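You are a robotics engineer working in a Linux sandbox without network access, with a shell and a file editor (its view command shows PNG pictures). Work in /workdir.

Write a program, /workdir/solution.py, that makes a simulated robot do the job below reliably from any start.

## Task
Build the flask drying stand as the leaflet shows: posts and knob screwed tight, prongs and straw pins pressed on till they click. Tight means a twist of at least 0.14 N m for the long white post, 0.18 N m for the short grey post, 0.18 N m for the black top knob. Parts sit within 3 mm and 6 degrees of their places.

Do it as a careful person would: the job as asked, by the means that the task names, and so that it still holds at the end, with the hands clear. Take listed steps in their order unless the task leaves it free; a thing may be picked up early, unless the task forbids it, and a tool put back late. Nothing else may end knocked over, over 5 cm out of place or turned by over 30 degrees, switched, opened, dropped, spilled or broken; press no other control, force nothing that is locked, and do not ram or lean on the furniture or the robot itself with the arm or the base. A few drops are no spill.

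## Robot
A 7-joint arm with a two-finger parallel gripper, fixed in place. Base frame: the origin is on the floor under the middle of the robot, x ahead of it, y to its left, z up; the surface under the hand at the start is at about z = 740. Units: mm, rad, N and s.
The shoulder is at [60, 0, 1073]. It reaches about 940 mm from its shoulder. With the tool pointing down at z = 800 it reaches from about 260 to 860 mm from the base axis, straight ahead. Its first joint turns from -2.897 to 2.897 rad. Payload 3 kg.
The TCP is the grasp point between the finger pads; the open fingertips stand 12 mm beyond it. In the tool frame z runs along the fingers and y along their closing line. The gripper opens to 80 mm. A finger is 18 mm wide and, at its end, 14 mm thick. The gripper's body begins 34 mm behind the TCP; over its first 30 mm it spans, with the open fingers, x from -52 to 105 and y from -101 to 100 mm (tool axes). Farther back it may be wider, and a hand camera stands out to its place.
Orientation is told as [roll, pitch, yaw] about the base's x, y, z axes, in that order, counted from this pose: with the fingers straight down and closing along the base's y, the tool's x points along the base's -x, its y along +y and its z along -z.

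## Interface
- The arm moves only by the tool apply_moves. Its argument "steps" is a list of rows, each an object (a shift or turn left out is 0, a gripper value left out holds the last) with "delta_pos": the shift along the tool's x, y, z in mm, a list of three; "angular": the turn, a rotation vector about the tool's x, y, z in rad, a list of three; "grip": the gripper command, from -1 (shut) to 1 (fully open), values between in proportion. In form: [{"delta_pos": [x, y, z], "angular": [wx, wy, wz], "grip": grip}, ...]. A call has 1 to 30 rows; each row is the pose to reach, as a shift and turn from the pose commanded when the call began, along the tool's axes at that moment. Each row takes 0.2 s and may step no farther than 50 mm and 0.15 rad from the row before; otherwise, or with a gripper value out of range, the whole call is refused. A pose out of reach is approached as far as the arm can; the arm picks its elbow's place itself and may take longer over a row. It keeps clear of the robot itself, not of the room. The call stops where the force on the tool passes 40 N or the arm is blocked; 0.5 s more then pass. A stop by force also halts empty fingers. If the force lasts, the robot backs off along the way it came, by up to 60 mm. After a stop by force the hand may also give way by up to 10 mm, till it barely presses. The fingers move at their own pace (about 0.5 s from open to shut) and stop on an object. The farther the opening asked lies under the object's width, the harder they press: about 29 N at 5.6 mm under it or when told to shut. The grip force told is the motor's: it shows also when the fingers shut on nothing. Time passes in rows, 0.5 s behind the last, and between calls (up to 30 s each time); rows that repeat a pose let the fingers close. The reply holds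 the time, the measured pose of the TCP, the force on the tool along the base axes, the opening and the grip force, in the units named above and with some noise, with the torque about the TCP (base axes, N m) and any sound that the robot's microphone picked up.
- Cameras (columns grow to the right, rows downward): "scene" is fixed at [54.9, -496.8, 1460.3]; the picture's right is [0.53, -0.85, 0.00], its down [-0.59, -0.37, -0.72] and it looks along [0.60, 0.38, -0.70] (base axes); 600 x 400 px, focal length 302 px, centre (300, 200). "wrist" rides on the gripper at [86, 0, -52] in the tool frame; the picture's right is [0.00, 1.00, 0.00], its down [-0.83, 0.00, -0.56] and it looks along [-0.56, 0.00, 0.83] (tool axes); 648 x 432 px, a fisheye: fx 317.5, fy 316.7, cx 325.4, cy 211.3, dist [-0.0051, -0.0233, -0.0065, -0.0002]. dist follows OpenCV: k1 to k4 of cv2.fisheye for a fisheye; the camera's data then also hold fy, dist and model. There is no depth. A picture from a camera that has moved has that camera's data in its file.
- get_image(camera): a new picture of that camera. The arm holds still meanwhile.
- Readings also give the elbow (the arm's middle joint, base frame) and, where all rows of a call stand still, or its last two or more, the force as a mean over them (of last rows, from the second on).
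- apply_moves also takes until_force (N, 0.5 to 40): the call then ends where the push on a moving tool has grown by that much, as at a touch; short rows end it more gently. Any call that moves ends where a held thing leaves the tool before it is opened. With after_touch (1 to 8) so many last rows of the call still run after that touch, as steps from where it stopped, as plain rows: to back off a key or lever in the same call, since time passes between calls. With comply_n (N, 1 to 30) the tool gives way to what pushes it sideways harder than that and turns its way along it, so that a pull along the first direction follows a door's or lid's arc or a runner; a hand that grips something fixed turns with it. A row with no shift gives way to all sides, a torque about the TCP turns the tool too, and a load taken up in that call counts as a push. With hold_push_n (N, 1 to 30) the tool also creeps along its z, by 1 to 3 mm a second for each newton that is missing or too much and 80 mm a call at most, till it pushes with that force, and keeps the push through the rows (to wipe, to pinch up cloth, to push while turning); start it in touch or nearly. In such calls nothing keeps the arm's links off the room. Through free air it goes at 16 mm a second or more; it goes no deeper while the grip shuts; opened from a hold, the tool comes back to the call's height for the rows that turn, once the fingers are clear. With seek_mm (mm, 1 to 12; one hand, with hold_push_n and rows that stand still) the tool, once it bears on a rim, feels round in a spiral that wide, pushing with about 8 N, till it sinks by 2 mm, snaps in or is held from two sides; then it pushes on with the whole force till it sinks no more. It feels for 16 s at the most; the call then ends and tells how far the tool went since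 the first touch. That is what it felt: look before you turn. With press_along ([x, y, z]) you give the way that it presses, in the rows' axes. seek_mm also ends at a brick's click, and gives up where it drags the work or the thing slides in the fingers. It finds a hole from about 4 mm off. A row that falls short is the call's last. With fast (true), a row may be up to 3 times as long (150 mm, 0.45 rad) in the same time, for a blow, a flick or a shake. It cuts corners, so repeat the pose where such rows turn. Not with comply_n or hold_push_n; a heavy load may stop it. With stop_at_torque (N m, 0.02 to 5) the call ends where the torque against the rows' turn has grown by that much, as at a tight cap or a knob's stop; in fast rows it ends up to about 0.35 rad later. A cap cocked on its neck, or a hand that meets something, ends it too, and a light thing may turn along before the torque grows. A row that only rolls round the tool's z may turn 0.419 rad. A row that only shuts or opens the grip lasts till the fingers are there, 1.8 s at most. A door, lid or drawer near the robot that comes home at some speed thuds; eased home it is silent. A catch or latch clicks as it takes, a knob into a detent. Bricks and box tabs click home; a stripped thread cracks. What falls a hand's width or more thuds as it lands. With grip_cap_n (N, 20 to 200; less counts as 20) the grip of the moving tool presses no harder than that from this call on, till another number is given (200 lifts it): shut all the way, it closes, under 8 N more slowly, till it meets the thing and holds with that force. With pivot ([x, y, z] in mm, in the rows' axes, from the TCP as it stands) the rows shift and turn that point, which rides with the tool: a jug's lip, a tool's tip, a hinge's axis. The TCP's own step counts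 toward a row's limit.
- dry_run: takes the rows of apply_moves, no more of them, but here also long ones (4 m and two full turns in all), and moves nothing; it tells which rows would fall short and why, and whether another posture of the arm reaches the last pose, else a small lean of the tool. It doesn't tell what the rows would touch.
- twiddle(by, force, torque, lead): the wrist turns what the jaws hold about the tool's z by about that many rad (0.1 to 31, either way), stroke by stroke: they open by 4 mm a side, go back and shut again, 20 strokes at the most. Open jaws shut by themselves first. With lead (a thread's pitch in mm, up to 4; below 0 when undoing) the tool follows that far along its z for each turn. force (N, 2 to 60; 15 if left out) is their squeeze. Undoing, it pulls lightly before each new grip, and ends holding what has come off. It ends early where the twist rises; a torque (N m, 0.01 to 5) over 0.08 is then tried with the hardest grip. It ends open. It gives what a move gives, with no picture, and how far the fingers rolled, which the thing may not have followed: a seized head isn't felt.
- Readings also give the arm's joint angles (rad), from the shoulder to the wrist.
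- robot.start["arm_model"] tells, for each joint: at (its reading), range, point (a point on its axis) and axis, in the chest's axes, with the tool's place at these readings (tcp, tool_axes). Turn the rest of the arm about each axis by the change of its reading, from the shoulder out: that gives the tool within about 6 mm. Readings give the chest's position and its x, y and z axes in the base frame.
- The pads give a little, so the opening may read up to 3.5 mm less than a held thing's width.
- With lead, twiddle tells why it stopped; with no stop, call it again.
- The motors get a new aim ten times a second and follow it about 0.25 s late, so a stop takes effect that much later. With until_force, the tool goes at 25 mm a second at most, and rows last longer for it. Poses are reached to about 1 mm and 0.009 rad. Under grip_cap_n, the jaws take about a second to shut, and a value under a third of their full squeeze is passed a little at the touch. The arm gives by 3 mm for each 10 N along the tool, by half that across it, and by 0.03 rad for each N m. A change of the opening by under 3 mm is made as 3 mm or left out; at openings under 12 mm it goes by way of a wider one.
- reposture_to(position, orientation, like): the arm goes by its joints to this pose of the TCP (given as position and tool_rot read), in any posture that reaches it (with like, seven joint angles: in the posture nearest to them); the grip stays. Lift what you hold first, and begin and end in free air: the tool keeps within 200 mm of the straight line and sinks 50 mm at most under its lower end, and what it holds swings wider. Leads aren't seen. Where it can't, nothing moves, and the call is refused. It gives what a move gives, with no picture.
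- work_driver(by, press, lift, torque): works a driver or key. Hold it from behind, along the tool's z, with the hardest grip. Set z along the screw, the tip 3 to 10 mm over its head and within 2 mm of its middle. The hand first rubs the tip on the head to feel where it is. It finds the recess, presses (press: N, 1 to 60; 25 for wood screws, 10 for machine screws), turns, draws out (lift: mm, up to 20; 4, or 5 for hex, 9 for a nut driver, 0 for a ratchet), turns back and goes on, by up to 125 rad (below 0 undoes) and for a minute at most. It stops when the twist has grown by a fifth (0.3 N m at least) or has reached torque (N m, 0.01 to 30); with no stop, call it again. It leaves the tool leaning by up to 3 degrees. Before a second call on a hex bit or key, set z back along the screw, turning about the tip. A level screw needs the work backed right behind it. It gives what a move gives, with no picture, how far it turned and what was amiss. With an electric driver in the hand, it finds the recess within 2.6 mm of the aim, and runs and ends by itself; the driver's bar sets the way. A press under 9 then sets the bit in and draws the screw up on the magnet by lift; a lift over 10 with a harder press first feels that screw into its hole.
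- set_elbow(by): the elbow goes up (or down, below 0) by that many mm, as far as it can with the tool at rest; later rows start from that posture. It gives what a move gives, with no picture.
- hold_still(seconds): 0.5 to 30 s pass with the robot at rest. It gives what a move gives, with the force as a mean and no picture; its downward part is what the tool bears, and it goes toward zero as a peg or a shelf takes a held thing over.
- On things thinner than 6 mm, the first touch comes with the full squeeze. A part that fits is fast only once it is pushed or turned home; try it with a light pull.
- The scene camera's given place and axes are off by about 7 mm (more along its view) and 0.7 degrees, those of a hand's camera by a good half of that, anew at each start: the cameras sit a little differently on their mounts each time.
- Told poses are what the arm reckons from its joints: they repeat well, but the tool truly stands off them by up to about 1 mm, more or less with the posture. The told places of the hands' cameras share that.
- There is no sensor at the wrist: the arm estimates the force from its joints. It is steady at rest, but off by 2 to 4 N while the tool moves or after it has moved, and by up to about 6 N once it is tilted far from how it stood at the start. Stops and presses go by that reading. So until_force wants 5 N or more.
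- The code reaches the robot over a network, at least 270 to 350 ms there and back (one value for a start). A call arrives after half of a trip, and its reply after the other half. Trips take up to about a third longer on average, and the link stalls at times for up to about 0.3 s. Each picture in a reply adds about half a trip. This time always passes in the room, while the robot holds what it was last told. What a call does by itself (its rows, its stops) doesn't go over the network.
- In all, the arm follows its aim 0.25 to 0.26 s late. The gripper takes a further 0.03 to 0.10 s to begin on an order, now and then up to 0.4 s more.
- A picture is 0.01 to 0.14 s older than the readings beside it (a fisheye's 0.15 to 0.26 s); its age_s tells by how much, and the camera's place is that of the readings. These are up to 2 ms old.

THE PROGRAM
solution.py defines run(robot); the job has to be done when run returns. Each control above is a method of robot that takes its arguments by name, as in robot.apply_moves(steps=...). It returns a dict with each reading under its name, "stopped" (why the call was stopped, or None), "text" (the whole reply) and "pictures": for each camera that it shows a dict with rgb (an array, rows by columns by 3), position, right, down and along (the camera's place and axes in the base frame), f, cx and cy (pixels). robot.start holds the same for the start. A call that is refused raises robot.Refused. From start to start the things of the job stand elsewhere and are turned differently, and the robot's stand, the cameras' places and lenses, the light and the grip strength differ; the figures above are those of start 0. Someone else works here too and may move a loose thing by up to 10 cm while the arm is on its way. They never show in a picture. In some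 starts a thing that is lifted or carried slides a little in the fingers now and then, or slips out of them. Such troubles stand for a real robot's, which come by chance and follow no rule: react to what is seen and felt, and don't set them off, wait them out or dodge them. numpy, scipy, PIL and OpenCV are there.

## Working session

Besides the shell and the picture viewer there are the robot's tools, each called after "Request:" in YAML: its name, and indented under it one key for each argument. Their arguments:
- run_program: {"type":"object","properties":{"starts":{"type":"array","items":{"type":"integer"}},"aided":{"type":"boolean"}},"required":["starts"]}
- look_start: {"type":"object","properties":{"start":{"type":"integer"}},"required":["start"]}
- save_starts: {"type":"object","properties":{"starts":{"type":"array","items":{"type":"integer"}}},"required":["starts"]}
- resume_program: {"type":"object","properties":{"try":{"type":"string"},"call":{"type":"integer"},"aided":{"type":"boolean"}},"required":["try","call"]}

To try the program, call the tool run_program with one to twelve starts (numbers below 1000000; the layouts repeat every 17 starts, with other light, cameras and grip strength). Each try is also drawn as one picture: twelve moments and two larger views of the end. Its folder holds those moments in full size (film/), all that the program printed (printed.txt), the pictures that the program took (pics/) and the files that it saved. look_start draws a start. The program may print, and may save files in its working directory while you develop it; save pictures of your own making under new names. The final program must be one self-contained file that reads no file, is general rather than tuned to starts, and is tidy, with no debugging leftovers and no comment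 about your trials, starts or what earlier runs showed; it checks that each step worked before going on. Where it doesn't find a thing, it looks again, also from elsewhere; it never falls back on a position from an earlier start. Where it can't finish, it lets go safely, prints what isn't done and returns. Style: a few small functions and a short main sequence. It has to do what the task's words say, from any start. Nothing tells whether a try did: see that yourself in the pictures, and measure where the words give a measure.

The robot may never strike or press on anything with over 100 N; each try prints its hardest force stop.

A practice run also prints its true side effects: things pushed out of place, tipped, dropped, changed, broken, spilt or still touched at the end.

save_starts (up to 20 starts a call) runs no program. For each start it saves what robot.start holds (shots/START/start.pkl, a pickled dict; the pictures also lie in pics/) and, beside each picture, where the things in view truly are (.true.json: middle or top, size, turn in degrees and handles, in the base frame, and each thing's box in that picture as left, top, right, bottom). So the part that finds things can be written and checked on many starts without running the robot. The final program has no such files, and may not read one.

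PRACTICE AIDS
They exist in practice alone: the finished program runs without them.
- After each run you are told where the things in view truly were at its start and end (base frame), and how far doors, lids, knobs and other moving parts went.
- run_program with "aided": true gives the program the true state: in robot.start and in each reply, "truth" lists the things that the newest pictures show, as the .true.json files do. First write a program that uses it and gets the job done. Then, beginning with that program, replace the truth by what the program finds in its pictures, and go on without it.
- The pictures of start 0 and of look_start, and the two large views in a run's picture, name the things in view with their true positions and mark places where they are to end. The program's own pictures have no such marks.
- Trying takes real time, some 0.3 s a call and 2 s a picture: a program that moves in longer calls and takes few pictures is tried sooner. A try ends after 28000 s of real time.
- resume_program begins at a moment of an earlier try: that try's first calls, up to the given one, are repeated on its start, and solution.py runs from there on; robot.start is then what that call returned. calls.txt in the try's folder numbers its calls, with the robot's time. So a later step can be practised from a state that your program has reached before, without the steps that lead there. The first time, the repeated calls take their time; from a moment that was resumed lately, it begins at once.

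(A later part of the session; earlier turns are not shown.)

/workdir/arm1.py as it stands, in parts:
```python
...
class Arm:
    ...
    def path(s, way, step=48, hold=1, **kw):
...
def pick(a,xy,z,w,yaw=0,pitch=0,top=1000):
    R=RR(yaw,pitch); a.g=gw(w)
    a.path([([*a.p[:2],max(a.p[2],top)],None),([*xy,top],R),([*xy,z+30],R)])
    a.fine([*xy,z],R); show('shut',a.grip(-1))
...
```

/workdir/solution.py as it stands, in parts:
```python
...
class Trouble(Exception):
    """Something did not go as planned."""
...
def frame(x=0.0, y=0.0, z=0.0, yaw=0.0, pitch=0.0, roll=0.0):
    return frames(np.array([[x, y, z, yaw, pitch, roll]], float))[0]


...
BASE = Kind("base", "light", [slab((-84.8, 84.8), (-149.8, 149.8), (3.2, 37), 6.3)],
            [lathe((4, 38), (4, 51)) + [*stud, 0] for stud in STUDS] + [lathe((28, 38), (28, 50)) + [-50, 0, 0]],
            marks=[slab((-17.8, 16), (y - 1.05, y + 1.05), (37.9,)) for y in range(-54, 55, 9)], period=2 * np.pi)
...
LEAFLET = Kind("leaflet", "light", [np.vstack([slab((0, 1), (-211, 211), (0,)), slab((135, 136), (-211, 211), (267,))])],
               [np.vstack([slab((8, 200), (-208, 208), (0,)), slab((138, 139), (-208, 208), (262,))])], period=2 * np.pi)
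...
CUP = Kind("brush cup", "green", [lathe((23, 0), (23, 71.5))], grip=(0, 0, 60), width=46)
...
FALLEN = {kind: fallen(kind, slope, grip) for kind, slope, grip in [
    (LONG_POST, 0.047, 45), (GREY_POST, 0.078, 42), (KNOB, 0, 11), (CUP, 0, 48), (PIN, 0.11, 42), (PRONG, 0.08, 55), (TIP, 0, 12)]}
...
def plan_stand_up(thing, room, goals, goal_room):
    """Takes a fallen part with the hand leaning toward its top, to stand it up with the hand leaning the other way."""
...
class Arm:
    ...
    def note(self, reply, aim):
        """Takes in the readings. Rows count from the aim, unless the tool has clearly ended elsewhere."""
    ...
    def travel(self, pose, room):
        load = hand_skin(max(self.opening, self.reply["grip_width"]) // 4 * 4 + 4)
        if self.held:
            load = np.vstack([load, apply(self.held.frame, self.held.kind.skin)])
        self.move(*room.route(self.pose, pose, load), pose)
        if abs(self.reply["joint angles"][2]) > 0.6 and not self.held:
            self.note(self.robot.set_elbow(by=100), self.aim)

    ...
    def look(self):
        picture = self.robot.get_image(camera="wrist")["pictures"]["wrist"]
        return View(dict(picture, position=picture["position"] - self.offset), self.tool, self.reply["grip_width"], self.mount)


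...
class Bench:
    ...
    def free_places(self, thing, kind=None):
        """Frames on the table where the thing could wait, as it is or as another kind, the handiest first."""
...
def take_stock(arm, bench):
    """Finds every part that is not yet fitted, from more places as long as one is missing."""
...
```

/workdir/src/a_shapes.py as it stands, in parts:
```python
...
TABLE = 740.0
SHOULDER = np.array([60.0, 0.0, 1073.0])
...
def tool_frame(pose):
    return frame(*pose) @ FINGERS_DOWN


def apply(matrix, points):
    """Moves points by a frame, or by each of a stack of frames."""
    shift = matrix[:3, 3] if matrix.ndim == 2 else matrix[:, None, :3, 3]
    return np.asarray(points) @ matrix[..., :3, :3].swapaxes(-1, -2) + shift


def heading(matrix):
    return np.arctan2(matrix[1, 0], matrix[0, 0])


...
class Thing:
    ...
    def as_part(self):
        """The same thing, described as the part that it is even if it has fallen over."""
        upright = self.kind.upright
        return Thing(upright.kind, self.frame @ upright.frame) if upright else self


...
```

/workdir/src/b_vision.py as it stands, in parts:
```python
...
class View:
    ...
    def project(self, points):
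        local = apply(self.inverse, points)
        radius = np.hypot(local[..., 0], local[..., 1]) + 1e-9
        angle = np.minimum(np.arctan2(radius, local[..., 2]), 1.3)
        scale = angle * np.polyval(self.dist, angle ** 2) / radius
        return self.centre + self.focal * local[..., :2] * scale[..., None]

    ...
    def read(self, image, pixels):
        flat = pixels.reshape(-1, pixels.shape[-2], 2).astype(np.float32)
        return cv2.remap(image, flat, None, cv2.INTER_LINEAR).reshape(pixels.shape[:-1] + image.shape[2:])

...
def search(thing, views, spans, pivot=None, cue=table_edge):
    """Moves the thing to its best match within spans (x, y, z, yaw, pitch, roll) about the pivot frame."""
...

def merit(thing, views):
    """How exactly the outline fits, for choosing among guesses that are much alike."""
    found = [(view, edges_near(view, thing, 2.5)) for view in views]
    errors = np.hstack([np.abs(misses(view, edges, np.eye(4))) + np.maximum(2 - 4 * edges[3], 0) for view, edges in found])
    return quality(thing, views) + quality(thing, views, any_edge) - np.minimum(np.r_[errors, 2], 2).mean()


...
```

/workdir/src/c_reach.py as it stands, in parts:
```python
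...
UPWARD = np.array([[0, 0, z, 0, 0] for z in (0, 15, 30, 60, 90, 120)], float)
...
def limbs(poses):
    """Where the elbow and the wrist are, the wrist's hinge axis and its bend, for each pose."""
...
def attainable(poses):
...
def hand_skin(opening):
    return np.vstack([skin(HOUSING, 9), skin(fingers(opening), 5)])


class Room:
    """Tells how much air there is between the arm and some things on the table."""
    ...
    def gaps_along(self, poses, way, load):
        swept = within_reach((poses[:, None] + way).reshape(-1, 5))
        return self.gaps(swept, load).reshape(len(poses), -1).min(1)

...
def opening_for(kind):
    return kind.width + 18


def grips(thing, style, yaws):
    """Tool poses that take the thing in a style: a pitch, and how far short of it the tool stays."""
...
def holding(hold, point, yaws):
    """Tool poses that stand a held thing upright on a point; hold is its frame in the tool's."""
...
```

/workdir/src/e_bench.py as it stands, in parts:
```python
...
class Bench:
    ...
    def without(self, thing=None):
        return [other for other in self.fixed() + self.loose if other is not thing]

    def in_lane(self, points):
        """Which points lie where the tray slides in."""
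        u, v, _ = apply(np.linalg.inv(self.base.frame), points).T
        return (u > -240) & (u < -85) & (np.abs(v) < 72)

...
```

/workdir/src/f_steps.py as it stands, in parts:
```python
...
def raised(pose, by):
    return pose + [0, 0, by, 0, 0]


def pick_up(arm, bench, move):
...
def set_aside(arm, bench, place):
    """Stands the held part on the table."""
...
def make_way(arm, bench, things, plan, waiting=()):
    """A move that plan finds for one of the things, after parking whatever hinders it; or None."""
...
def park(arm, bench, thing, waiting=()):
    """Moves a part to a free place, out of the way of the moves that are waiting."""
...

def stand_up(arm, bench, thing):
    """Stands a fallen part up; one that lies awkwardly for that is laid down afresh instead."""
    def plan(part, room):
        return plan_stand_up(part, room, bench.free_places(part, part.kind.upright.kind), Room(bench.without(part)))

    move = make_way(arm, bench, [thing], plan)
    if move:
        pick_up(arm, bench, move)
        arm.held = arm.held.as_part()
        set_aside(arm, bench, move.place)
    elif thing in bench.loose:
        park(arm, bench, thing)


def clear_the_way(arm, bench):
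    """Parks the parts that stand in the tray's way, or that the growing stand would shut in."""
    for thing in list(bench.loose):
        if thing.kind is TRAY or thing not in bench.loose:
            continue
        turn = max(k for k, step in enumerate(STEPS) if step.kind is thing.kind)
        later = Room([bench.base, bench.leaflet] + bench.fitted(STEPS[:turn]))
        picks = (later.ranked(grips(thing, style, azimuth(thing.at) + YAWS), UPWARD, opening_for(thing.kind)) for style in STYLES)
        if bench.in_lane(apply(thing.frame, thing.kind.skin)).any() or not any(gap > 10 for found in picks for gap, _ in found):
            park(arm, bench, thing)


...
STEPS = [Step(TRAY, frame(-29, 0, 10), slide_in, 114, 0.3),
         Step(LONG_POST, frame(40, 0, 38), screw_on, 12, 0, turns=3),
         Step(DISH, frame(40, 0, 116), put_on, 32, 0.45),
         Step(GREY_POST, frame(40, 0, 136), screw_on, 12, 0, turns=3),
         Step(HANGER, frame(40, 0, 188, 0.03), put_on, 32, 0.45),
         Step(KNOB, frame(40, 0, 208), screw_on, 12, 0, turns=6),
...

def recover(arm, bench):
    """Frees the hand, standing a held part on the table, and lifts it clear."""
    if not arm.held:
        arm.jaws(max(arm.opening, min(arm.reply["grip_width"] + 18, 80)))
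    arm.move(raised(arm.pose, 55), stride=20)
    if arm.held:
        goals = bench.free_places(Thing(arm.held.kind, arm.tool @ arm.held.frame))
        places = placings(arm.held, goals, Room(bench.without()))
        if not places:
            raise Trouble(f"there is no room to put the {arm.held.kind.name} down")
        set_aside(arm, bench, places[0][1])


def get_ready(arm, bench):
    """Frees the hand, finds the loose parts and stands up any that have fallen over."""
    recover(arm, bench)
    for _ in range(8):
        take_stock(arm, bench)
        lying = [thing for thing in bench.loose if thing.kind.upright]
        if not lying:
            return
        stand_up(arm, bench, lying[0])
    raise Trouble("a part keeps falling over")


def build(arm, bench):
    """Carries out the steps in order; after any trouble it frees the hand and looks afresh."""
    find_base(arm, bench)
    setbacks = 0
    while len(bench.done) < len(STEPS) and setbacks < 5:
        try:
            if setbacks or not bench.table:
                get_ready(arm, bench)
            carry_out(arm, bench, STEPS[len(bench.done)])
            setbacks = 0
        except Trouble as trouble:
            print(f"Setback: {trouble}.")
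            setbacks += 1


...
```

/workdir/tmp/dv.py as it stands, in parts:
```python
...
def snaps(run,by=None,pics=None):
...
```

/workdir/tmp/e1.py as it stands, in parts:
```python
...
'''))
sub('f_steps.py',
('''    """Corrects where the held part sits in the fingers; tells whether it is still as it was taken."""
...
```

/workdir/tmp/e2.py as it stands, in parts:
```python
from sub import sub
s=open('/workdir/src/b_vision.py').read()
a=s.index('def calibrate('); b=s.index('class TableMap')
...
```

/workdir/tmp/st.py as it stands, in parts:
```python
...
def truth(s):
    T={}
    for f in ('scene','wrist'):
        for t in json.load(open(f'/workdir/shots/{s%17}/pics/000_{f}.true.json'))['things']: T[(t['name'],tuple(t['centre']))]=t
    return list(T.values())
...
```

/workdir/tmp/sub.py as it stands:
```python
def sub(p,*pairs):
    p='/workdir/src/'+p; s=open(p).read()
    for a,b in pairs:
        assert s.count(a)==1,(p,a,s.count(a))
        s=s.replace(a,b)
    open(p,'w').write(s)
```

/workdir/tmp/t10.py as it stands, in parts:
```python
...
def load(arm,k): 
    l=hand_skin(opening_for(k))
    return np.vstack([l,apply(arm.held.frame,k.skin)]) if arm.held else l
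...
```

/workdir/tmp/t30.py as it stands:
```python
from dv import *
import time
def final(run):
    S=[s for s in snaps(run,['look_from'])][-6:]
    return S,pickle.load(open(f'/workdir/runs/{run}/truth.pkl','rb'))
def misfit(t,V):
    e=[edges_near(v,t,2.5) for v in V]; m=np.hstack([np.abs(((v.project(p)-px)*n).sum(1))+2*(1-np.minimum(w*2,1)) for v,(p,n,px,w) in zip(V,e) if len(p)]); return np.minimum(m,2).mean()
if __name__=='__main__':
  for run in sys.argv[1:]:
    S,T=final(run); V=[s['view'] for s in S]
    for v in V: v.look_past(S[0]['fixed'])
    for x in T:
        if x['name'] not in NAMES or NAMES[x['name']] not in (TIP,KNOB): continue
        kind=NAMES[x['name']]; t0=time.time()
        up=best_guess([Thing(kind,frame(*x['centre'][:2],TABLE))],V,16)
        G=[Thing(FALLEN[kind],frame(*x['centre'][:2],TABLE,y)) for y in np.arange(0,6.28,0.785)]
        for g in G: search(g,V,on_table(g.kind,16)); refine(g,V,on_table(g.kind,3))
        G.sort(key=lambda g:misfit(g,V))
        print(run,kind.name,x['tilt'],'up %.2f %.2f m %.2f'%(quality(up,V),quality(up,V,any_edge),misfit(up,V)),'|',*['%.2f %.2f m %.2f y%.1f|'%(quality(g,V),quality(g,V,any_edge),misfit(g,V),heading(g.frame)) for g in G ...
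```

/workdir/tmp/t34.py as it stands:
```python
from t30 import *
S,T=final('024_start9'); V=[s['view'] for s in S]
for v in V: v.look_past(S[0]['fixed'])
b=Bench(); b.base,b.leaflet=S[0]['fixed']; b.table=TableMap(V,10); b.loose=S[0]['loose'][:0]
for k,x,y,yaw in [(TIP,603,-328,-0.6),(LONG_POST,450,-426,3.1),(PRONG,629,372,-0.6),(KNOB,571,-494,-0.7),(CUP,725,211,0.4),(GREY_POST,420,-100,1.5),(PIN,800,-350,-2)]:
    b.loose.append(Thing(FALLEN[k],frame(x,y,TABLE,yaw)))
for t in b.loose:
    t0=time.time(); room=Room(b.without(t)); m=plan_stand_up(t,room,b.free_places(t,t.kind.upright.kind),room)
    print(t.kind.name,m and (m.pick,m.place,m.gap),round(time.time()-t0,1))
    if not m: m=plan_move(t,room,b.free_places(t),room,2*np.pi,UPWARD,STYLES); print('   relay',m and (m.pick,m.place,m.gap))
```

```bash
cd /workdir/tmp && cat >> t34.py <<'E'
for t in b.loose:
    p=grips(t,(-0.5,0),heading(t.frame)+2*np.pi*np.arange(-1,2)); room=Room(b.without(t))
    e,w,h,bend=limbs(p); print(t.kind.name,p[1],attainable(p),'span',np.linalg.norm(w-SHOULDER,axis=1)[1].round(),'bend',bend[1].round(2),room.gaps_along(p,UPWARD,hand_skin(opening_for(t.kind))))
    held=Thing(t.as_part().kind,np.linalg.inv(tool_frame(p[1]))@t.as_part().frame); q=holding(held.frame,np.array([500,0,TABLE]),[0.0]); print('   place',q,attainable(q),Room([b.leaflet]).gaps_along(q,UPWARD,hand_skin(opening_for(t.kind))), apply(tool_frame(q[0]),held.at))
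E
python t34.py | tail -14
```

```text
prong tip [ 604.52 -329.04  756.85   -0.6    -0.5 ] [False  True False] span 493.0 bend -0.15 [5.3 5.3 5.3]
   place [[506.55   0.   771.69   0.     1.07]] [ True] [25.] [500.     0.   759.69]
long white post [ 470.56 -426.86  756.85    3.1    -0.5 ] [False False False] span 595.0 bend 1.12 [25. 25. 25.]
   place [[504.33   0.   784.8    0.     1.12]] [ True] [25.] [500.   0. 740.]
flask prong [592.06 397.27 756.85  -0.6   -0.5 ] [False  True False] span 568.0 bend 0.58 [25. 25. 25.]
   place [[505.09   0.   794.59   0.     1.15]] [ True] [25.] [500.   0. 740.]
top knob [ 572.07 -494.9   758.85   -0.7    -0.5 ] [False  True False] span 564.0 bend 0.0 [1.11 1.11 1.11]
   place [[502.85   0.   771.69   0.     1.07]] [ True] [25.] [500.     0.   760.69]
brush cup [713.72 206.23 765.85   0.4   -0.5 ] [False  True False] span 536.0 bend -0.04 [25. 25. 25.]
   place [[502.85   0.   788.     0.     1.07]] [ True] [25.] [500.   0. 740.]
short grey post [ 418.39 -122.67  756.85    1.5    -0.5 ] [False  True False] span 349.0 bend 0.53 [25. 25. 25.]
   place [[505.12   0.   781.6    0.     1.15]] [ True] [25.] [500.   0. 740.]
straw pin [ 812.55 -322.58  756.85   -2.     -0.5 ] [False False False] span 750.0 bend 1.28 [0.77 0.77 0.77]
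   place [[508.43   0.   781.07   0.     1.18]] [ True] [25.] [500.   0. 740.]
```

```bash
cd /workdir && cat > tmp/p1.py <<'E'
from sub import sub
sub('f_steps.py',
('''    """Stands a fallen part up; one that lies awkwardly for that is laid down afresh instead."""
    def plan(part, room):
        return plan_stand_up(part, room, bench.free_places(part, part.kind.upright.kind), Room(bench.without(part)))

    move = make_way(arm, bench, [thing], plan)
    if move:
        pick_up(arm, bench, move)
        arm.held = arm.held.as_part()
        set_aside(arm, bench, move.place)
    elif thing in bench.loose:
        park(arm, bench, thing)
''','''    """Stands a fallen part up; one that lies awkwardly for that is first laid down afresh."""
    def plan(part, room):
        return plan_stand_up(part, room, bench.free_places(part, part.kind.upright.kind), Room(bench.without(part)))

    for _ in range(4):
        move = make_way(arm, bench, [thing], plan)
        if not move:
            park(arm, bench, thing)
            thing = bench.loose[-1]
            continue
        arm.travel(raised(move.pick, 100), Room(bench.without()))
        if thing.kind is FALLEN[CUP] and not shows_mouth(thing.as_part(), arm.look()):
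            thing.frame = thing.frame @ frame(yaw=np.pi)
            continue
        pick_up(arm, bench, move)
        arm.held = arm.held.as_part()
        return set_aside(arm, bench, move.place)
    raise Trouble(f"the {thing.kind.name} cannot be stood up")
'''),
('''    for _ in range(8):
        take_stock(arm, bench)
        lying = [thing for thing in bench.loose if thing.kind.upright]
        if not lying:
            return
        stand_up(arm, bench, lying[0])
    raise Trouble("a part keeps falling over")
''','''    take_stock(arm, bench)
    while lying := [thing for thing in bench.loose if thing.kind.upright]:
        stand_up(arm, bench, lying[0])
'''))
sub('b_vision.py',
('''def merit(thing, views):''','''def shows_mouth(cup, view):
    """Whether the end that is taken for the cup's top is the dark, open one."""
    end, side = view.read(view.colour, view.project(apply(cup.frame, [[(0, 0, 71), (20, 0, 40)]])))[0, :, 2]
    return end < side - 0.7


def merit(thing, views):'''))
E
cd tmp && python p1.py && cat > t40.py <<'E'
from dv import *
for s in snaps('025_start20',pics=[88,89,97,98]):
    v=s['view']; t=s['loose'][s['target']]; cup=t.as_part(); P=apply(cup.frame,[[(0,0,71),(20,0,40)]]); print(P[0],v.read(v.colour,v.project(P))[0,:,2],shows_mouth(cup,v))
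E
python t40.py; cat > mkres <<'E'
#!/usr/bin/env python
# mkres run pic [done] : solution.py that goes on from the state of that snapshot
import sys,pickle,glob,numpy as np
S=[s for s in pickle.load(open(f'/workdir/runs/{sys.argv[1]}/snaps.pkl','rb')) if s['pic']<=int(sys.argv[2])][-1]
done=int(sys.argv[3]) if len(sys.argv)>3 else S['done']
src=''.join(open(f).read() for f in sorted(glob.glob('/workdir/src/[a-z]_*.py')))
src+=f'''
def find_base(arm, bench):
    arm.mount, arm.offset = np.array({S['mount'].tolist()}), np.array({S['offset'].tolist()})
    arm.note(arm.reply, np.eye(4))
    bench.base, bench.leaflet = Thing(BASE, np.array({S['fixed'][0][1].tolist()})), Thing(LEAFLET, np.array({S['fixed'][1][1].tolist()}))
    bench.done = STEPS[:{done}]; bench.table = True
    try: get_ready(arm, bench)
    except Trouble as t: print('first', t)
'''
for f in sys.argv[4:]: src+=open(f).read()
open('/workdir/solution.py','w').write(src); print('done',done)
E
chmod +x mkres; ./mkres 025_start20 60
```

```text
[[529.03 460.78 763.  ]
 [507.11 438.86 783.  ]] [3.65 4.7 ] True
[[529.33 461.33 763.  ]
 [507.36 439.46 783.  ]] [3.18 4.67] True
[[429.43 412.53 763.  ]
 [450.49 435.28 783.  ]] [3.54 4.76] True
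[[428.88 412.61 763.  ]
 [450.14 435.18 783.  ]] [2.83 4.78] True
done 6
```

```bash
cd /workdir && python - <<'E'
import re
p='/workdir/src/f_steps.py'; s=open(p).read()
a=s.index('def stand_up('); b=s.index('def clear_the_way')
s=s[:a]+'''def stand_up(arm, bench):
    """Stands up the parts that have fallen over; one that lies awkwardly for that is first laid down afresh."""
    def plan(part, room):
        return plan_stand_up(part, room, bench.free_places(part, part.kind.upright.kind), Room(bench.without(part)))

    for _ in range(12):
        if not bench.lying():
            return
        move = make_way(arm, bench, bench.lying(), plan)
        if not move:
            park(arm, bench, bench.lying()[0])
            continue
        arm.travel(raised(move.pick, 100), Room(bench.without()))
        if move.thing.kind is FALLEN[CUP] and not shows_mouth(move.thing.as_part(), arm.look()):
            move.thing.frame = move.thing.frame @ frame(yaw=np.pi)
            continue
        pick_up(arm, bench, move)
        arm.held = arm.held.as_part()
        set_aside(arm, bench, move.place)
    raise Trouble("a fallen part cannot be stood up")


'''+s[b:]
a=s.index('def get_ready('); b=s.index('def build')
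s=s[:a]+s[b:]
s=s.replace('''                get_ready(arm, bench)
''','''                recover(arm, bench)
                take_stock(arm, bench)
                stand_up(arm, bench)
''')
open(p,'w').write(s)
import sys; sys.path.insert(0,'tmp')
from sub import sub
sub('e_bench.py',('''    def in_lane(''','''    def lying(self):
        return [thing for thing in self.loose if thing.kind.upright]

    def in_lane('''))
E
sed -i 's/    try: get_ready(arm, bench)/    try: recover(arm, bench); take_stock(arm, bench); stand_up(arm, bench)/' tmp/mkres; tmp/mkres 025_start20 60; sed -n 349,354p runs/025_start20/calls.txt
```

```text
done 6
349 696.6 s apply_moves
350 698.1 s apply_moves
351 700.2 s apply_moves
352 701.6 s apply_moves
353 703.3 s apply_moves
354 704.7 s apply_moves
```

Request:
resume_program:
  try: "025_start20"
  call: 353

```text
start 20: the program ran to its end; ended at 1378 s after 363 calls; force stops 0; side effects: none; picture: runs/027_start20/film.png
truly, at the start (base frame, mm): white drip tray middle [404.0, 295.0, 750.0], turned -160.0 degrees; green prong tip middle [675.0, 394.0, 752.0], turned -154.0 degrees; green prong tip middle [851.0, 114.0, 752.0], turned -88.0 degrees; green prong tip middle [671.0, -416.0, 752.0], turned -147.0 degrees; green prong tip middle [536.0, -224.0, 752.0], turned 89.0 degrees; brush cup middle [823.0, 305.0, 776.0], turned -51.0 degrees; green lid dish middle [499.0, -88.0, 750.0], turned 103.0 degrees; seal hanger middle [754.0, -335.0, 750.0], turned -108.0 degrees; flask prong middle [656.0, 259.0, 809.0], turned 161.0 degrees; flask prong middle [634.0, 469.0, 809.0], turned -152.0 degrees; flask prong middle [732.0, -222.0, 809.0], turned 166.0 degrees; flask prong middle [616.0,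 -359.0, 809.0], turned 94.0 degrees; straw pin middle [856.0, 60.0, 790.0], turned -88.0 degrees; straw pin middle [761.0, 257.0, 790.0], turned -87.0 degrees; long white post middle [884.0, -311.0, 795.0], turned 157.0 degrees; short grey post middle [591.0, -173.0, 782.0], turned -67.0 degrees
truly, at the end (base frame, mm): white drip tray middle [681.0, -21.0, 758.0], turned -90.0 degrees; green prong tip middle [680.0, 92.0, 918.0], turned -179.0 degrees; green prong tip middle [770.0, 92.0, 918.0], turned -59.0 degrees; green prong tip middle [681.0, -132.0, 918.0], turned -126.0 degrees; green prong tip middle [770.0, -132.0, 918.0], turned 52.0 degrees; brush cup middle [675.0, -20.0, 814.0], turned -107.0 degrees; green lid dish middle [765.0, -20.0, 866.0], turned 102.0 degrees; seal hanger middle [771.0, -10.0, 938.0], turned 151.0 degrees; flask prong middle [770.0, 92.0, 848.0], turned -167.0 degrees; flask prong middle [680.0, 92.0, 848.0], turned 146.0 degrees; flask prong middle [770.0, -132.0, 848.0], turned -96.0 degrees; flask prong middle [680.0, -132.0, 848.0], turned 146.0 degrees; straw pin middle [667.0, -76.0, 828.0], turned -52.0 degrees; straw pin middle [667.0, 36.0, 829.0], turned -132.0 degrees; long white post middle [765.0, -20.0, 833.0], turned -153.0 degrees; short grey post middle [765.0, -20.0, 918.0], turned -74.0 degrees
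Setback: the flask prong slipped out of the fingers.
The stand is built.
```

```bash
cd /workdir && grep -E "pick_up|! |LYING|snap" runs/027_start20/log.txt | sed -E 's/ +/ /g; s/array//g' | cut -c1-200 | head -24; tail -2 runs/024_start9/calls.txt; cat tmp/x_drop.py | head -50; python - <<'E'
import pickle
for x in pickle.load(open('/workdir/runs/024_start9/truth.pkl','rb')): print(x['name'],x['centre'],x.get('tilt'))
E
cat > tmp/x_stop.py <<'E'

def build(arm, bench):
    find_base(arm, bench)
    for _ in range(4):
        try:
            if bench.lying(): recover(arm, bench); take_stock(arm, bench); stand_up(arm, bench)
        except Trouble as t: print('again', t)
    take_stock(arm, bench)
E
tmp/mkres 024_start9 999 0 tmp/x_stop.py
```

```text
[ 16 p 6 t 728.8] < brush cup LYING [883.49 286.41 740. ] -0.28
[ 16 p 6 t 728.8] > pick_up ('straw pin', ([762.21, 256.49, 740. ]), (0, 0), ([762.21, 256.49, 825. , 0.52, 0. ]), ([552. , 412. , 825. , 0.7, 0. ]), 25)
[ 31 p 9 t 786.0] > pick_up ('flask prong', ([656.96, 258.11, 740. ]), (0, 0), ([656.96, 258.11, 858. , 0.41, 0. ]), ([456. , 340. , 858. , 0.71, 0. ]), 25)
[ 46 p 12 t 811.5] > pick_up ('brush cup', ([883.49, 286.41, 740. ]), (0.78, 0), ([871.71, 289.75, 765.86, 2.86, 0.78]), ([682.58, 261.82, 765.86, -0.53, 0.78]), 14)
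[ 67 p 16 t 856.4] > pick_up ('brush cup', ([672.36, 268.01, 740. ]), (-0.5, 0), ([682.93, 261.82, 765.85, 2.61, -0.5 ]), ([601.33, 222.52, 788. , 1.09, 1.07]), 8)
[ 82 p 19 t 883.5] > pick_up ('brush cup', ([599.8 , 219.43, 740. ]), (-0.45, 0), ([599.8 , 219.43, 800. , 0.39, -0.45]), ([675.66, -20.73, 838. , -0.03, -0.45]), 11)
[ 100 p 24 t 920.4] > pick_up ('straw pin', ([ 648.93, -283.37, 740. ]), (0, 0), ([ 648.93, -283.37, 825. , 0.42, 0. ]), ([667.26, -76.96, 863. , 0.75, 0. ]), 11)
[ 118 p 28 t 951.4] apply 4 {'hold_push_n': 16} [667.5 -77.7 863.7] [ 0. -0.01 0.74] F [-0. -1. 8.] Tz 0.22 w 3.1 j [-0.41 0.32 0.71 -1.08] heard: snap
[ 122 p 29 t 955.9] > pick_up ('straw pin', ([552.37, 411.64, 740. ]), (0, 0), ([552.37, 411.64, 825. , 0.17, 0. ]), ([667.9 , 34.9 , 863. , -0.82, 0. ]), 14)
[ 139 p 33 t 987.1] apply 4 {'hold_push_n': 16} [668.7 34.4 863.7] [ 0.01 0. -0.82] F [-3. -1. 8.] Tz 0.19 w 3.1 j [-0.53 0.41 0.72 0.6 ] heard: snap
[ 143 p 34 t 992.0] > pick_up ('flask prong', ([ 732.5 , -223.12, 740. ]), (0, 0), ([ 732.5 , -223.12, 858. , -0.32, 0. ]), ([ 770.28, -132.89, 896. , 1.21, 0. ]), 16)
[ 153 p 36 t1008.5] ! line_up the flask prong slipped out of the fingers
[ 153 p 36 t1008.5] ! carry_out the flask prong slipped out of the fingers
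[ 169 p 42 t1034.4] > pick_up ('flask prong', ([ 732.45, -221.68, 740. ]), (0, 0), ([ 732.45, -221.68, 858. , -0.32, 0. ]), ([ 770.62, -133.57, 896. , 1.21, 0. ]), 16)
[ 188 p 46 t1090.4] apply 4 {'hold_push_n': 22} [ 770.8 -132.8 896. ] [-0.01 0. 1.21] F [-7. -1. 20.] Tz 0.16 w 11.2 j [-0.19 0.15 0.97 -1.47] heard: snap
[ 192 p 47 t1094.4] > pick_up ('flask prong', ([457.26, 338.82, 740. ]), (0, 0), ([457.26, 338.82, 858. , 0.71, 0. ]), ([771.17, 90.61, 896. , 1. , 0. ]), 15)
[ 210 p 51 t1126.8] apply 4 {'hold_push_n': 22} [771.3 91.2 896.1] [-0.01 -0.01 1. ] F [-5. -1. 19.] Tz 0.13 w 11.2 j [-0.03 0.03 0.94 -0.89] heard: snap
[ 214 p 52 t1131.3] > pick_up ('flask prong', ([ 616.35, -360.84, 740. ]), (0, 0), ([ 616.35, -360.84, 858. , -0.58, 0. ]), ([ 680.21, -133.41, 896. , 0.31, 0. ]), 25)
[ 230 p 56 t1159.9] apply 4 {'hold_push_n': 16} [ 680.9 -133. 896. ] [ 0. -0.01 0.31] F [-8. 1. 16.] Tz 0.2 w 11.3 j [-0.17 0.12 0.78 -0.6 ] heard: snap
[ 234 p 57 t1163.9] > pick_up ('flask prong', ([635.8 , 469.11, 740. ]), (0, 0), ([635.8 , 469.11, 858. , 0.68, 0. ]), ([681.04, 90.7 , 896. , -0.38, 0. ]), 25)
[ 254 p 61 t1198.4] apply 4 {'hold_push_n': 22} [681.4 90.7 896.3] [ 0.01 -0.01 -0.38] F [-6. -4. 20.] Tz 0.28 w 11.2 j [-0.15 0.1 0.76 0.46] heard: snap
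[ 258 p 62 t1202.9] > pick_up ('prong tip', ([ 535.79, -224.65, 740. ]), (0, 0), ([ 535.79, -224.65, 754. , -0.44, 0. ]), ([ 770.42, -133.18, 920. , -1.06, 0. ]), 14)
[ 280 p 67 t1238.9] > pick_up ('prong tip', ([576.46, 315.99, 740. ]), (0, 0), ([576.46, 315.99, 754. , 0.55, 0. ]), ([770.56, 91.01, 920. , 1. , 0. ]), 14)
[ 314 p 72 t1296.2] > pick_up ('prong tip', ([ 670.93, -416.62, 740. ]), (0, 0), ([ 670.93, -416.62, 754. , -0.6 , 0. ]), ([ 680.89, -133.12, 920. , -0.21, 0. ]), 14)
229 492.7 s get_image
230 495.0 s apply_moves

def run(robot):
    import pickle
    spy=_Spy(robot); arm, bench = Arm(spy), Bench()
    find_base(arm, bench); take_stock(arm, bench)
    rng=np.random.default_rng(int(abs(bench.base.at[1])*100)); forced=FORCED
    order=[PRONG,PIN,TIP,LONG_POST,GREY_POST,CUP,KNOB,PRONG,TIP]; dropped=[]; seen={}
    def tr():
        r=spy.get_image(camera='scene'); return r['truth']
    for kind in order:
        try:
            things=[t for t in bench.loose if t.kind is kind and t not in dropped]
            def plan(part, room):
                far=[p for p in bench.free_places(part) if np.linalg.norm(p[:3,3]-part.at)>100]
                return plan_move(part, room, far, Room(bench.without(part)), 0, UPWARD, STYLES[:7])
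            move=next(filter(None,(plan(t,Room(bench.without(t))) for t in things)),None)
            if not move: continue
            pick_up(arm,bench,move); room=Room(bench.without()); spot=apply(tool_frame(move.place),arm.held.at)
            if forced:
                lean=(0.5 if kind in (PRONG,PIN,LONG_POST,GREY_POST) else 0.8 if kind is CUP else 1.0)
                yaw=azimuth(spot)+(rng.uniform(-1.5,2.5) if lean<0.6 else np.pi+rng.uniform(-0.1,0.15))
                pose=np.array([0,0,0,yaw,lean+move.place[4]]); T=tool_frame(pose); P=apply(T@arm.held.frame,kind.skin)
                pose[:2]=spot[:2]-P.mean(0)[:2]; pose[2]=TABLE+6-min(P[:,2].min(),apply(T,hand_skin(80))[:,2].min())
                arm.travel(raised(np.r_[pose[:3],yaw,move.place[4]],80),room); arm.move(raised(pose,80),pose); arm.release(); arm.move(raised(arm.pose,140)); h=0
            else:
                h=rng.uniform(80,200); d=rng.uniform(0,6.28); v=rng.choice([0,25,42]); way=np.array([np.cos(d),np.sin(d),0,0,0])*v
                arm.travel(raised(move.place,h)-3.5*way,room); arm.held=None
                P=arm.pose+np.outer(np.arange(1,6),way); M=np.linalg.inv(arm.aim)@frames(P)@FINGERS_DOWN
                st=[{"delta_pos":list(map(float,m[:3,3])),"angular":[0.,0.,0.],"grip":-1. if k<2 else opening_for(kind)/40-1} for k,m in enumerate(M)]
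                arm.opening=opening_for(kind); arm.note(spy.apply_moves(steps=st),arm.aim@M[-1]); h=(h,v)
            t=Thing(kind,frame(*spot[:2],TABLE)); dropped.append(t); bench.loose.append(t)
            T=[x for x in tr() if np.linalg.norm(np.array(x['centre'][:2])-spot[:2])<140 and x['name'].split()[-1]==kind.name.split()[-1]]
            print('DROP',kind.name,h,spot.round(),[(x['centre'],x['tilt']) for x in T])
            for x in T[:1]:
                if x['tilt']>20:
                    bench.loose.append(Thing(DISH,frame(*x['centre'][:2],TABLE))); dropped.append(bench.loose[-1])
        except (Trouble,robot.Refused) as e:
            print('T',kind.name,e); arm.held=None; arm.jaws(80); arm.move(raised(arm.pose,100))
    arm.move(np.r_[arm.pose[:2], 1060, arm.pose[3:]]); arm.jaws(80); LOG('FINAL'); TR={}
    def note_truth():
        for x in LAST[0].get('truth',[]): TR[(x['name'],round(x['centre'][0]/8),round(x['centre'][1]/8))]=x
    for pose in OVERVIEW:
        look_from(arm,[pose]); note_truth()
    pickle.dump(list(TR.values()),open('truth.pkl','wb'))
    for x in list(TR.values()):
        if x['tilt']>20 and x['centre'][2]>700:
            print('LYING',x)
            c=np.array(x['centre'])
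            for dy in (-0.8,0.8):
                try:
white drip tray [503.0, -12.0, 750.0] 0
green prong tip [527.0, 218.0, 752.0] 0
green prong tip [601.0, -327.0, 750.0] 90
green prong tip [643.0, -421.0, 752.0] 0
brush cup [724.0, 212.0, 763.0] 90
green lid dish [722.0, -564.0, 750.0] 0
seal hanger [462.0, -549.0, 750.0] 0
flask prong [431.0, 154.0, 809.0] 0
flask prong [627.0, 372.0, 751.0] 95
flask prong [600.0, -376.0, 751.0] 95
flask prong [452.0, -251.0, 750.0] 95
straw pin [761.0, 107.0, 790.0] 0
straw pin [610.0, 133.0, 790.0] 0
long white post [477.0, -425.0, 752.0] 93
short grey post [420.0, -265.0, 757.0] 85
black top knob [569.0, -494.0, 756.0] 90
green prong tip [863.0, 26.0, 752.0] 0
done 0
```

Request:
resume_program:
  try: "024_start9"
  call: 230

```text
start 9: the program ran to its end; ended at 1367 s after 284 calls; force stops 0; side effects: none; picture: runs/028_start9/film.png
truly, at the start (base frame, mm): white drip tray middle [503.0, -12.0, 750.0], turned -76.0 degrees; green prong tip middle [715.0, 208.0, 752.0], turned -42.0 degrees; green prong tip middle [863.0, 26.0, 752.0], turned 60.0 degrees; green prong tip middle [790.0, -401.0, 752.0], turned 168.0 degrees; green prong tip middle [643.0, -421.0, 752.0], turned 92.0 degrees; brush cup middle [699.0, 311.0, 776.0], turned -162.0 degrees; green lid dish middle [722.0, -564.0, 750.0], turned 37.0 degrees; seal hanger middle [462.0, -549.0, 750.0], turned 10.0 degrees; flask prong middle [431.0, 154.0, 809.0], turned -15.0 degrees; flask prong middle [841.0, 129.0, 809.0], turned -30.0 degrees; flask prong middle [711.0, -431.0, 809.0], turned 17.0 degrees; flask prong middle [475.0, -335.0, 809.0], turned 16.0 degrees; straw pin middle [761.0, 107.0, 790.0], turned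 -96.0 degrees; straw pin middle [714.0, 149.0, 790.0], turned -121.0 degrees; long white post middle [644.0, -305.0, 795.0], turned 5.0 degrees; short grey post middle [551.0, -240.0, 782.0], turned -133.0 degrees
truly, at the end (base frame, mm): white drip tray middle [503.0, -12.0, 750.0], turned -76.0 degrees; green prong tip middle [527.0, 218.0, 752.0], turned -159.0 degrees; green prong tip middle [863.0, 26.0, 752.0], turned 60.0 degrees; green prong tip middle [601.0, -327.0, 750.0], turned -124.0 degrees; green prong tip middle [640.0, -422.0, 752.0], turned 94.0 degrees; brush cup middle [706.0, -461.0, 763.0], turned -88.0 degrees; green lid dish middle [722.0, -564.0, 750.0], turned 37.0 degrees; seal hanger middle [683.0, 243.0, 750.0], turned 76.0 degrees; flask prong middle [431.0, 154.0, 809.0], turned -15.0 degrees; flask prong middle [501.0, 341.0, 809.0], turned 134.0 degrees; flask prong middle [600.0, -376.0, 751.0], turned 139.0 degrees; flask prong middle [452.0, -251.0, 750.0], turned 18.0 degrees; straw pin middle [761.0, 107.0, 790.0], turned -96.0 degrees; straw pin middle [615.0, 62.0, 751.0], turned 4.0 degrees; long white post middle [359.0, 316.0, 795.0], turned -59.0 degrees; short grey post middle [420.0, -265.0, 757.0], turned -72.0 degrees
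first the flask prong cannot be reached
again the flask prong cannot be reached
again the arm met something on its way
again the flask prong cannot be reached
again the flask prong cannot be reached
Not done: drip tray, long white post, lid dish, short grey post, seal hanger, top knob, brush cup, straw pin, straw pin, flask prong, flask prong, flask prong, flask prong, prong tip, prong tip, prong tip, prong tip.
```

```bash
cd /workdir && grep -E "pick_up|! |LYING|thud|blocked|see_held [FT]" runs/028_start9/log.txt | sed -E 's/ +/ /g; s/array//g' | cut -c1-200 | head -90
```

```text
[ 16 p 6 t 522.4] < prong tip LYING [ 601.82 -327.15 740. ] -0.6
[ 16 p 6 t 522.4] < long white post LYING [ 448.59 -423.62 740. ] 3.07
[ 16 p 6 t 522.4] < flask prong LYING [ 567.75 -425.01 740. ] -2.18
[ 16 p 6 t 522.4] < flask prong LYING [ 472.5 -307.12 740. ] -1.24
[ 16 p 6 t 522.4] < flask prong LYING [677.37 337.64 740. ] -0.63
[ 16 p 6 t 522.4] < top knob LYING [ 569.77 -493.24 740. ] -0.69
[ 16 p 6 t 522.4] < short grey post LYING [ 400.42 -274.67 740. ] -2.71
[ 16 p 6 t 522.4] < brush cup LYING [725.69 211.78 740. ] 0.37
[ 17 p 6 t 557.1] > pick_up ('flask prong', ([677.37, 337.64, 740. ]), (-0.5, 0), ([641.22, 364.02, 756.85, -0.63, -0.5 ]), ([509.09, 339.77, 794.59, -0.04, 1.15]), 25)
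[ 28 p 9 t 574.9] < see_held True [-47.86 -0.28 26.99]
[ 34 p 10 t 589.0] > pick_up ('long white post', ([ 448.59, -423.62, 740. ]), (0, 0), ([ 469.12, -425.13, 754. , -0.07, 0. ]), ([356.41, 289.37, 754. , -0.13, 0. ]), 18)
[ 46 p 13 t 615.8] < see_held True [20.84 0.3 13.96]
[ 50 p 13 t 624.8] > pick_up ('seal hanger', ([ 460.92, -537.43, 740. ]), (0, 0), ([ 460.92, -537.43, 760.5 , -0.76, 0. ]), ([ 384. , -572. , 760.5 , -1.06, 0. ]), 25)
[ 63 p 16 t 647.4] < see_held True [-0.02 1.03 19.92]
[ 67 p 16 t 655.5] ! stand_up the flask prong cannot be reached
[ 108 p 34 t 785.0] < prong tip LYING [ 601.36 -327.23 740. ] -0.55
[ 108 p 34 t 785.0] < long white post LYING [335.7 281.95 740. ] 3.05
[ 108 p 34 t 785.0] < flask prong LYING [ 472.34 -307.7 740. ] -1.24
[ 108 p 34 t 785.0] < flask prong LYING [ 567.47 -425.27 740. ] -2.18
[ 108 p 34 t 785.0] < top knob LYING [ 569.69 -493.27 740. ] -0.72
[ 108 p 34 t 785.0] < short grey post LYING [ 400.28 -275.01 740. ] -2.75
[ 108 p 34 t 785.0] < brush cup LYING [725.57 211.59 740. ] -2.78
[ 111 p 34 t 826.6] > pick_up ('long white post', ([335.7 , 281.95, 740. ]), (-0.5, 0), ([356.19, 280.11, 756.85, 3.05, -0.5 ]), ([361.01, 320.21, 784.8 , 1.33, 1.12]), 12)
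[ 123 p 37 t 845.9] < see_held True [-37.28 -0.89 25.12]
[ 127 p 37 t 854.0] ! stand_up the flask prong cannot be reached
[ 167 p 55 t 980.4] < prong tip LYING [ 606.06 -330.28 740. ] 2.33
[ 167 p 55 t 980.4] < flask prong LYING [ 472.7 -307.32 740. ] -1.24
[ 167 p 55 t 980.4] < flask prong LYING [ 567.71 -424.84 740. ] -2.18
[ 167 p 55 t 980.4] < top knob LYING [ 570.03 -493. 740. ] -0.73
[ 167 p 55 t 980.4] < brush cup LYING [725.46 212.13 740. ] 0.37
[ 169 p 56 t1015.4] > pick_up ('brush cup', ([725.46, 212.13, 740. ]), (-0.5, 0), ([714.04, 207.7 , 765.85, 0.37, -0.5 ]), ([578.8 , 291.48, 788. , -0.18, 1.07]), 8)
[ 180 p 59 t1033.9] < see_held True [-40.31 0.42 25.82]
[ 184 p 59 t1042.0] > pick_up ('prong tip', ([ 644.44, -421.45, 740. ]), (0, 0), ([ 644.44, -421.45, 754. , -0.1 , 0. ]), ([ 552. , -548. , 754. , -2.06, 0. ]), 24)
[ 193 p 61 t1059.4] ! pick_up the arm met something on its way
[ 193 p 61 t1059.4] ! stand_up the arm met something on its way
[ 233 p 79 t1185.9] < prong tip LYING [ 606.5 -329.89 740. ] 2.61
[ 233 p 79 t1185.9] < flask prong LYING [ 472.57 -307.57 740. ] -1.24
[ 233 p 79 t1185.9] < flask prong LYING [ 567.56 -425.03 740. ] -2.18
[ 233 p 79 t1185.9] < top knob LYING [ 569.86 -493.31 740. ] -0.72
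[ 233 p 79 t1185.9] < short grey post LYING [ 400.61 -275.33 740. ] -2.82
[ 233 p 79 t1185.9] < brush cup LYING [ 707.23 -461.99 740. ] -3.11
[ 233 p 79 t1185.9] > pick_up ('seal hanger', ([ 384.82, -572.3 , 740. ]), (0, 0), ([ 384.82, -572.3 , 760.5 , -1.05, 0. ]), ([672. , 244. , 760.5 , 0.38, 0. ]), 25)
[ 247 p 82 t1244.5] < see_held True [-0.25 -0.43 20.91]
[ 251 p 82 t1252.5] ! stand_up the flask prong cannot be reached
[ 267 p 88 t1278.8] < prong tip LYING [ 601.76 -327.24 740. ] -0.49
[ 267 p 88 t1278.8] < flask prong LYING [ 567.58 -424.91 740. ] -2.19
[ 267 p 88 t1278.8] < flask prong LYING [ 472.28 -307.43 740. ] -1.24
[ 267 p 88 t1278.8] < top knob LYING [ 569.79 -493.29 740. ] -0.72
[ 267 p 88 t1278.8] < short grey post LYING [ 400.31 -275.13 740. ] -2.72
[ 267 p 88 t1278.8] < brush cup LYING [ 707.44 -462.29 740. ] 0.03
[ 267 p 88 t1278.8] ! stand_up the flask prong cannot be reached
[ 281 p 94 t1329.7] < prong tip LYING [ 606.31 -330.62 740. ] 2.35
[ 281 p 94 t1329.7] < flask prong LYING [ 472.55 -307.56 740. ] -1.24
[ 281 p 94 t1329.7] < flask prong LYING [ 567.79 -425.12 740. ] -2.18
[ 281 p 94 t1329.7] < top knob LYING [ 570.13 -493.3 740. ] -0.74
[ 281 p 94 t1329.7] < short grey post LYING [ 400.59 -274.93 740. ] -2.73
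[ 281 p 94 t1329.7] < brush cup LYING [ 707.7 -462.25 740. ] -3.11
```

View /workdir/runs/028_start9/film.png

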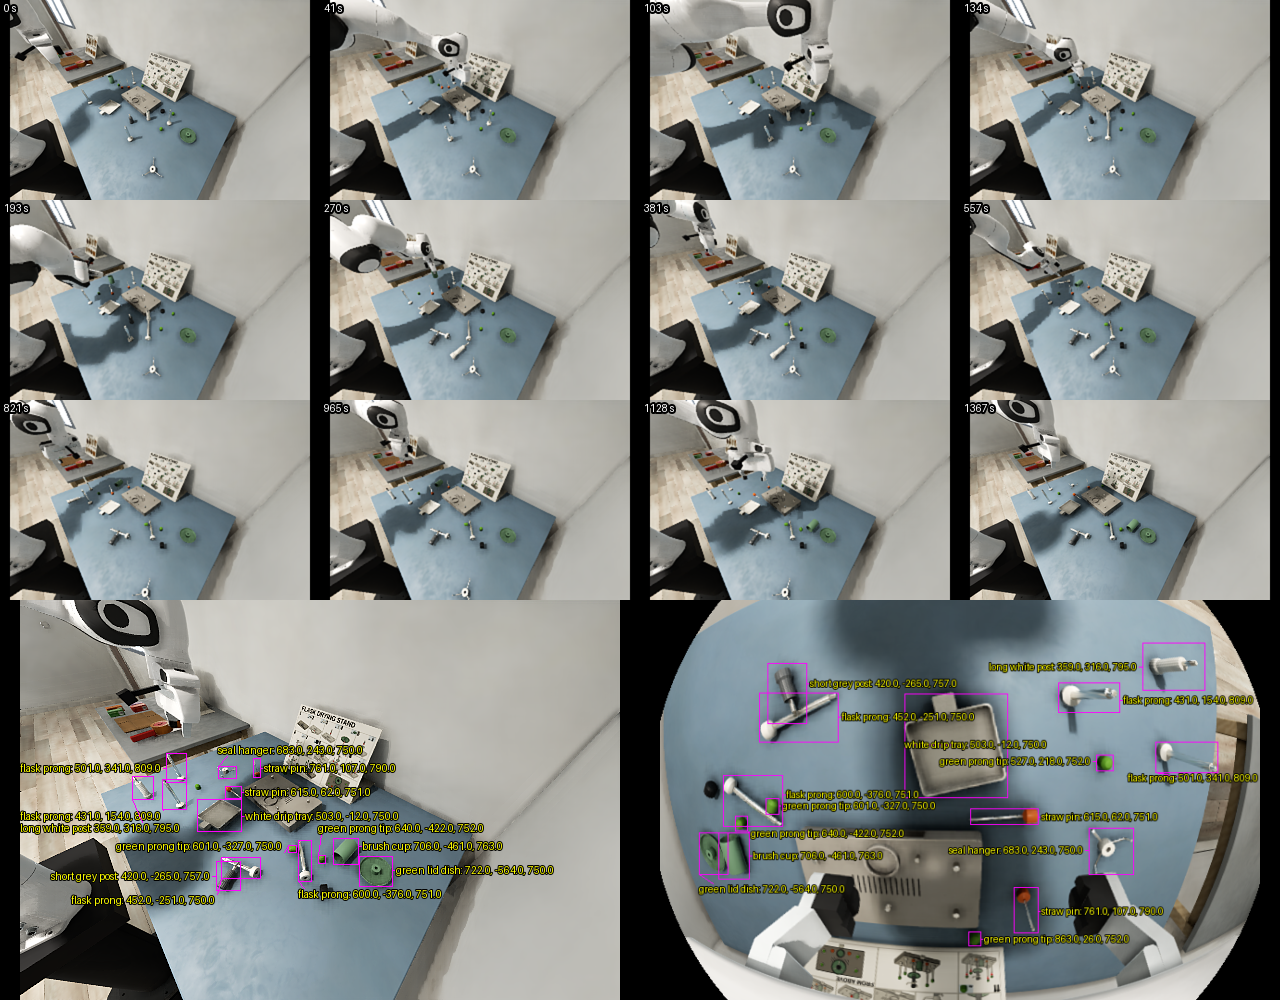

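```bash
cd /workdir && sed -n '/^\[ 180 /,/^\[ 194 /p' runs/028_start9/log.txt | sed -E 's/ +/ /g; s/array//g' | cut -c1-170 | grep -v pic$; cat > tmp/t41.py <<'E'
import re,glob
for f in sorted(glob.glob('/workdir/runs/*/log.txt')):
    L=open(f).read().split('\n'); base=''
    for i,l in enumerate(L):
        if '< base' in l: base=re.search(r'\[ ?(-?\d+)\.?\d* +(-?\d+)',l[20:]).groups()
        if '> pick_up' in l: pick=l; npick=i
        if 'held thing left' in l:
            g=next(k for k in range(npick,i) if 'apply 1 ' in L[k] and k>npick+3); t=lambda s:float(re.search(r't *([\d.]+)\]',s).group(1))
            print(f.split('/')[3],pick.split("'")[1],'from',re.search(r'array\(\[([^\]]*)',pick).group(1)[:15],'at',re.search(r'apply \d+ [^\[]*(\[[^\]]*\])',l).group(1),'base',base,'dt %.1f'%(t(l)-t(L[g])),re.search(r'row \d+',l).group(0),re.search(r'apply \d+',l).group(0))
E
python tmp/t41.py
```

```text
[ 180 p 59 t1033.9] > see_held 
[ 180 p 59 t1033.9] < see_held True [-40.31 0.42 25.82]
[ 181 p 59 t1036.0] apply 3 [580. 290.5 805. ] [ 0. 1.07 -0.18] F [-1. -2. 0.] Tz 0.12 w 44.5 j [-0.38 0.78 2.06 0.35] 
[ 182 p 59 t1039.1] apply 11 {'until_force': 10} [580.1 290.5 789. ] [-0. 1.07 -0.18] F [-1. -1. 0.] Tz 0.09 w 44.5 j [-0.37 0.78 2.06 0.36] 
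[ 183 p 59 t1040.3] apply 1 [580.1 290.6 789. ] [-0. 1.07 -0.18] F [-1. -1. 0.] Tz 0.09 w 63.6 j [-0.37 0.78 2.06 0.36] 
[ 184 p 59 t1042.0] apply 4 [579.8 290.5 819.1] [-0. 1.07 -0.18] F [-1. -1. 1.] Tz 0.02 w 63.6 j [-0.38 0.77 2.07 0.36] 
[ 184 p 59 t1042.0] > pick_up ('prong tip', ([ 644.44, -421.45, 740. ]), (0, 0), ([ 644.44, -421.45, 754. , -0.1 , 0. ]), ([ 552. , -548. , 754. , -2.06, 0. ]), 24)
[ 185 p 59 t1044.2] apply 1 [579.8 290.4 819. ] [-0. 1.07 -0.18] F [-1. -1. 1.] Tz 0.03 w 44.5 j [-0.38 0.77 2.07 0.36] 
[ 186 p 59 t1049.7] apply 22 [ 643.9 -422.5 875.6] [ 0. 0. -0.1] F [-0. 0. -1.] Tz -0.07 w 44.5 j [-0.73 0.65 1.05 -0.85] 
[ 187 p 59 t1051.0] apply 2 [ 644.4 -420.6 875.6] [ 0. 0. -0.1] F [-0. 0. -1.] Tz -0.05 w 44.5 j [-0.73 0.65 1.05 -0.85] 
[ 188 p 59 t1052.7] set_e 0 {'by': 100} [ 644.2 -420.9 875.8] [ 0. 0. -0.1] F [ 1. -0. -0.] Tz -0.02 w 44.5 j [-0.32 0.27 0.95 -0.67] 
[ 189 p 60 t1052.7] < target [ 643.67 -421.58 740. ] 0.0
[ 190 p 60 t1055.2] apply 5 [ 643.5 -420.7 800.8] [ 0. 0. -0.1] F [-1. -2. 0.] Tz 0.03 w 44.5 j [-0.28 0.3 0.84 -0.68] 
[ 191 p 61 t1055.2] < target [ 643.47 -421.26 740. ] 0.0
[ 192 p 61 t1058.1] apply 4 [ 646.5 -422.3 778.7] [-0. -0.01 -0.1 ] F [ 1. -1. 15.] Tz 0.11 w 44.5 j [-0.27 0.31 0.8 -0.69] 
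[ 193 p 61 t1059.4] apply 1 [ 639.7 -420. 756.9] [-0. 0. -0.1] F [-1. -1. -0.] Tz 0.02 w 39.0 j [-0.26 0.31 0.78 -0.69] stopped in row 1: the held thing left the tool; th
[ 193 p 61 t1059.4] ! pick_up the arm met something on its way
[ 193 p 61 t1059.4] ! stand_up the arm met something on its way
[ 193 p 61 t1059.4] > recover 
[ 194 p 61 t1060.7] apply 1 [ 639.8 -419.9 756.9] [-0. 0. -0.1] F [-1. -1. -0.] Tz 0.02 w 56.9 j [-0.26 0.31 0.78 -0.69] 
020_start1 prong tip from  706.09, -245.6 at [ 720.  -197.9  961.1] base ('725', '82') dt 3.8 row 8 apply 15
020_start3 flask prong from  719.36, -258.2 at [ 743.8  244.  1005.6] base ('726', '-17') dt 13.4 row 11 apply 15
020_start7 seal hanger from  555.47, -382.0 at [ 604.2 -322.7 1010.7] base ('724', '-121') dt 4.3 row 9 apply 18
022_start13 drip tray from 348.94, 444.86, at [340.7 379.  785.7] base ('726', '79') dt 21.4 row 1 apply 3
022_start17 drip tray from 479.84, 315.56, at [424.7 275.5 909.3] base ('724', '-19') dt 3.2 row 4 apply 16
023_start3 seal hanger from  764.97, -337.6 at [ 764.8 -338.3  776.7] base ('725', '-19') dt 1.6 row 3 apply 3
025_start20 brush cup from 823.34, 303.9 , at [ 823.2  303.4 1007.8] base ('725', '-21') dt 3.6 row 5 apply 20
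025_start27 flask prong from 668.26, 122.94, at [ 672.    99.8 1014.5] base ('775', '-219') dt 3.6 row 6 apply 20
027_start20 flask prong from  732.5 , -223.1 at [ 733.2 -216.2  938. ] base ('725', '-20') dt 3.3 row 4 apply 18Traceback (most recent call last):
  File "/workdir/tmp/t41.py", line 8, in <module>
    g=next(k for k in range(npick,i) if 'apply 1 ' in L[k] and k>npick+3); t=lambda s:float(re.search(r't *([\d.]+)\]',s).group(1))
StopIteration
```

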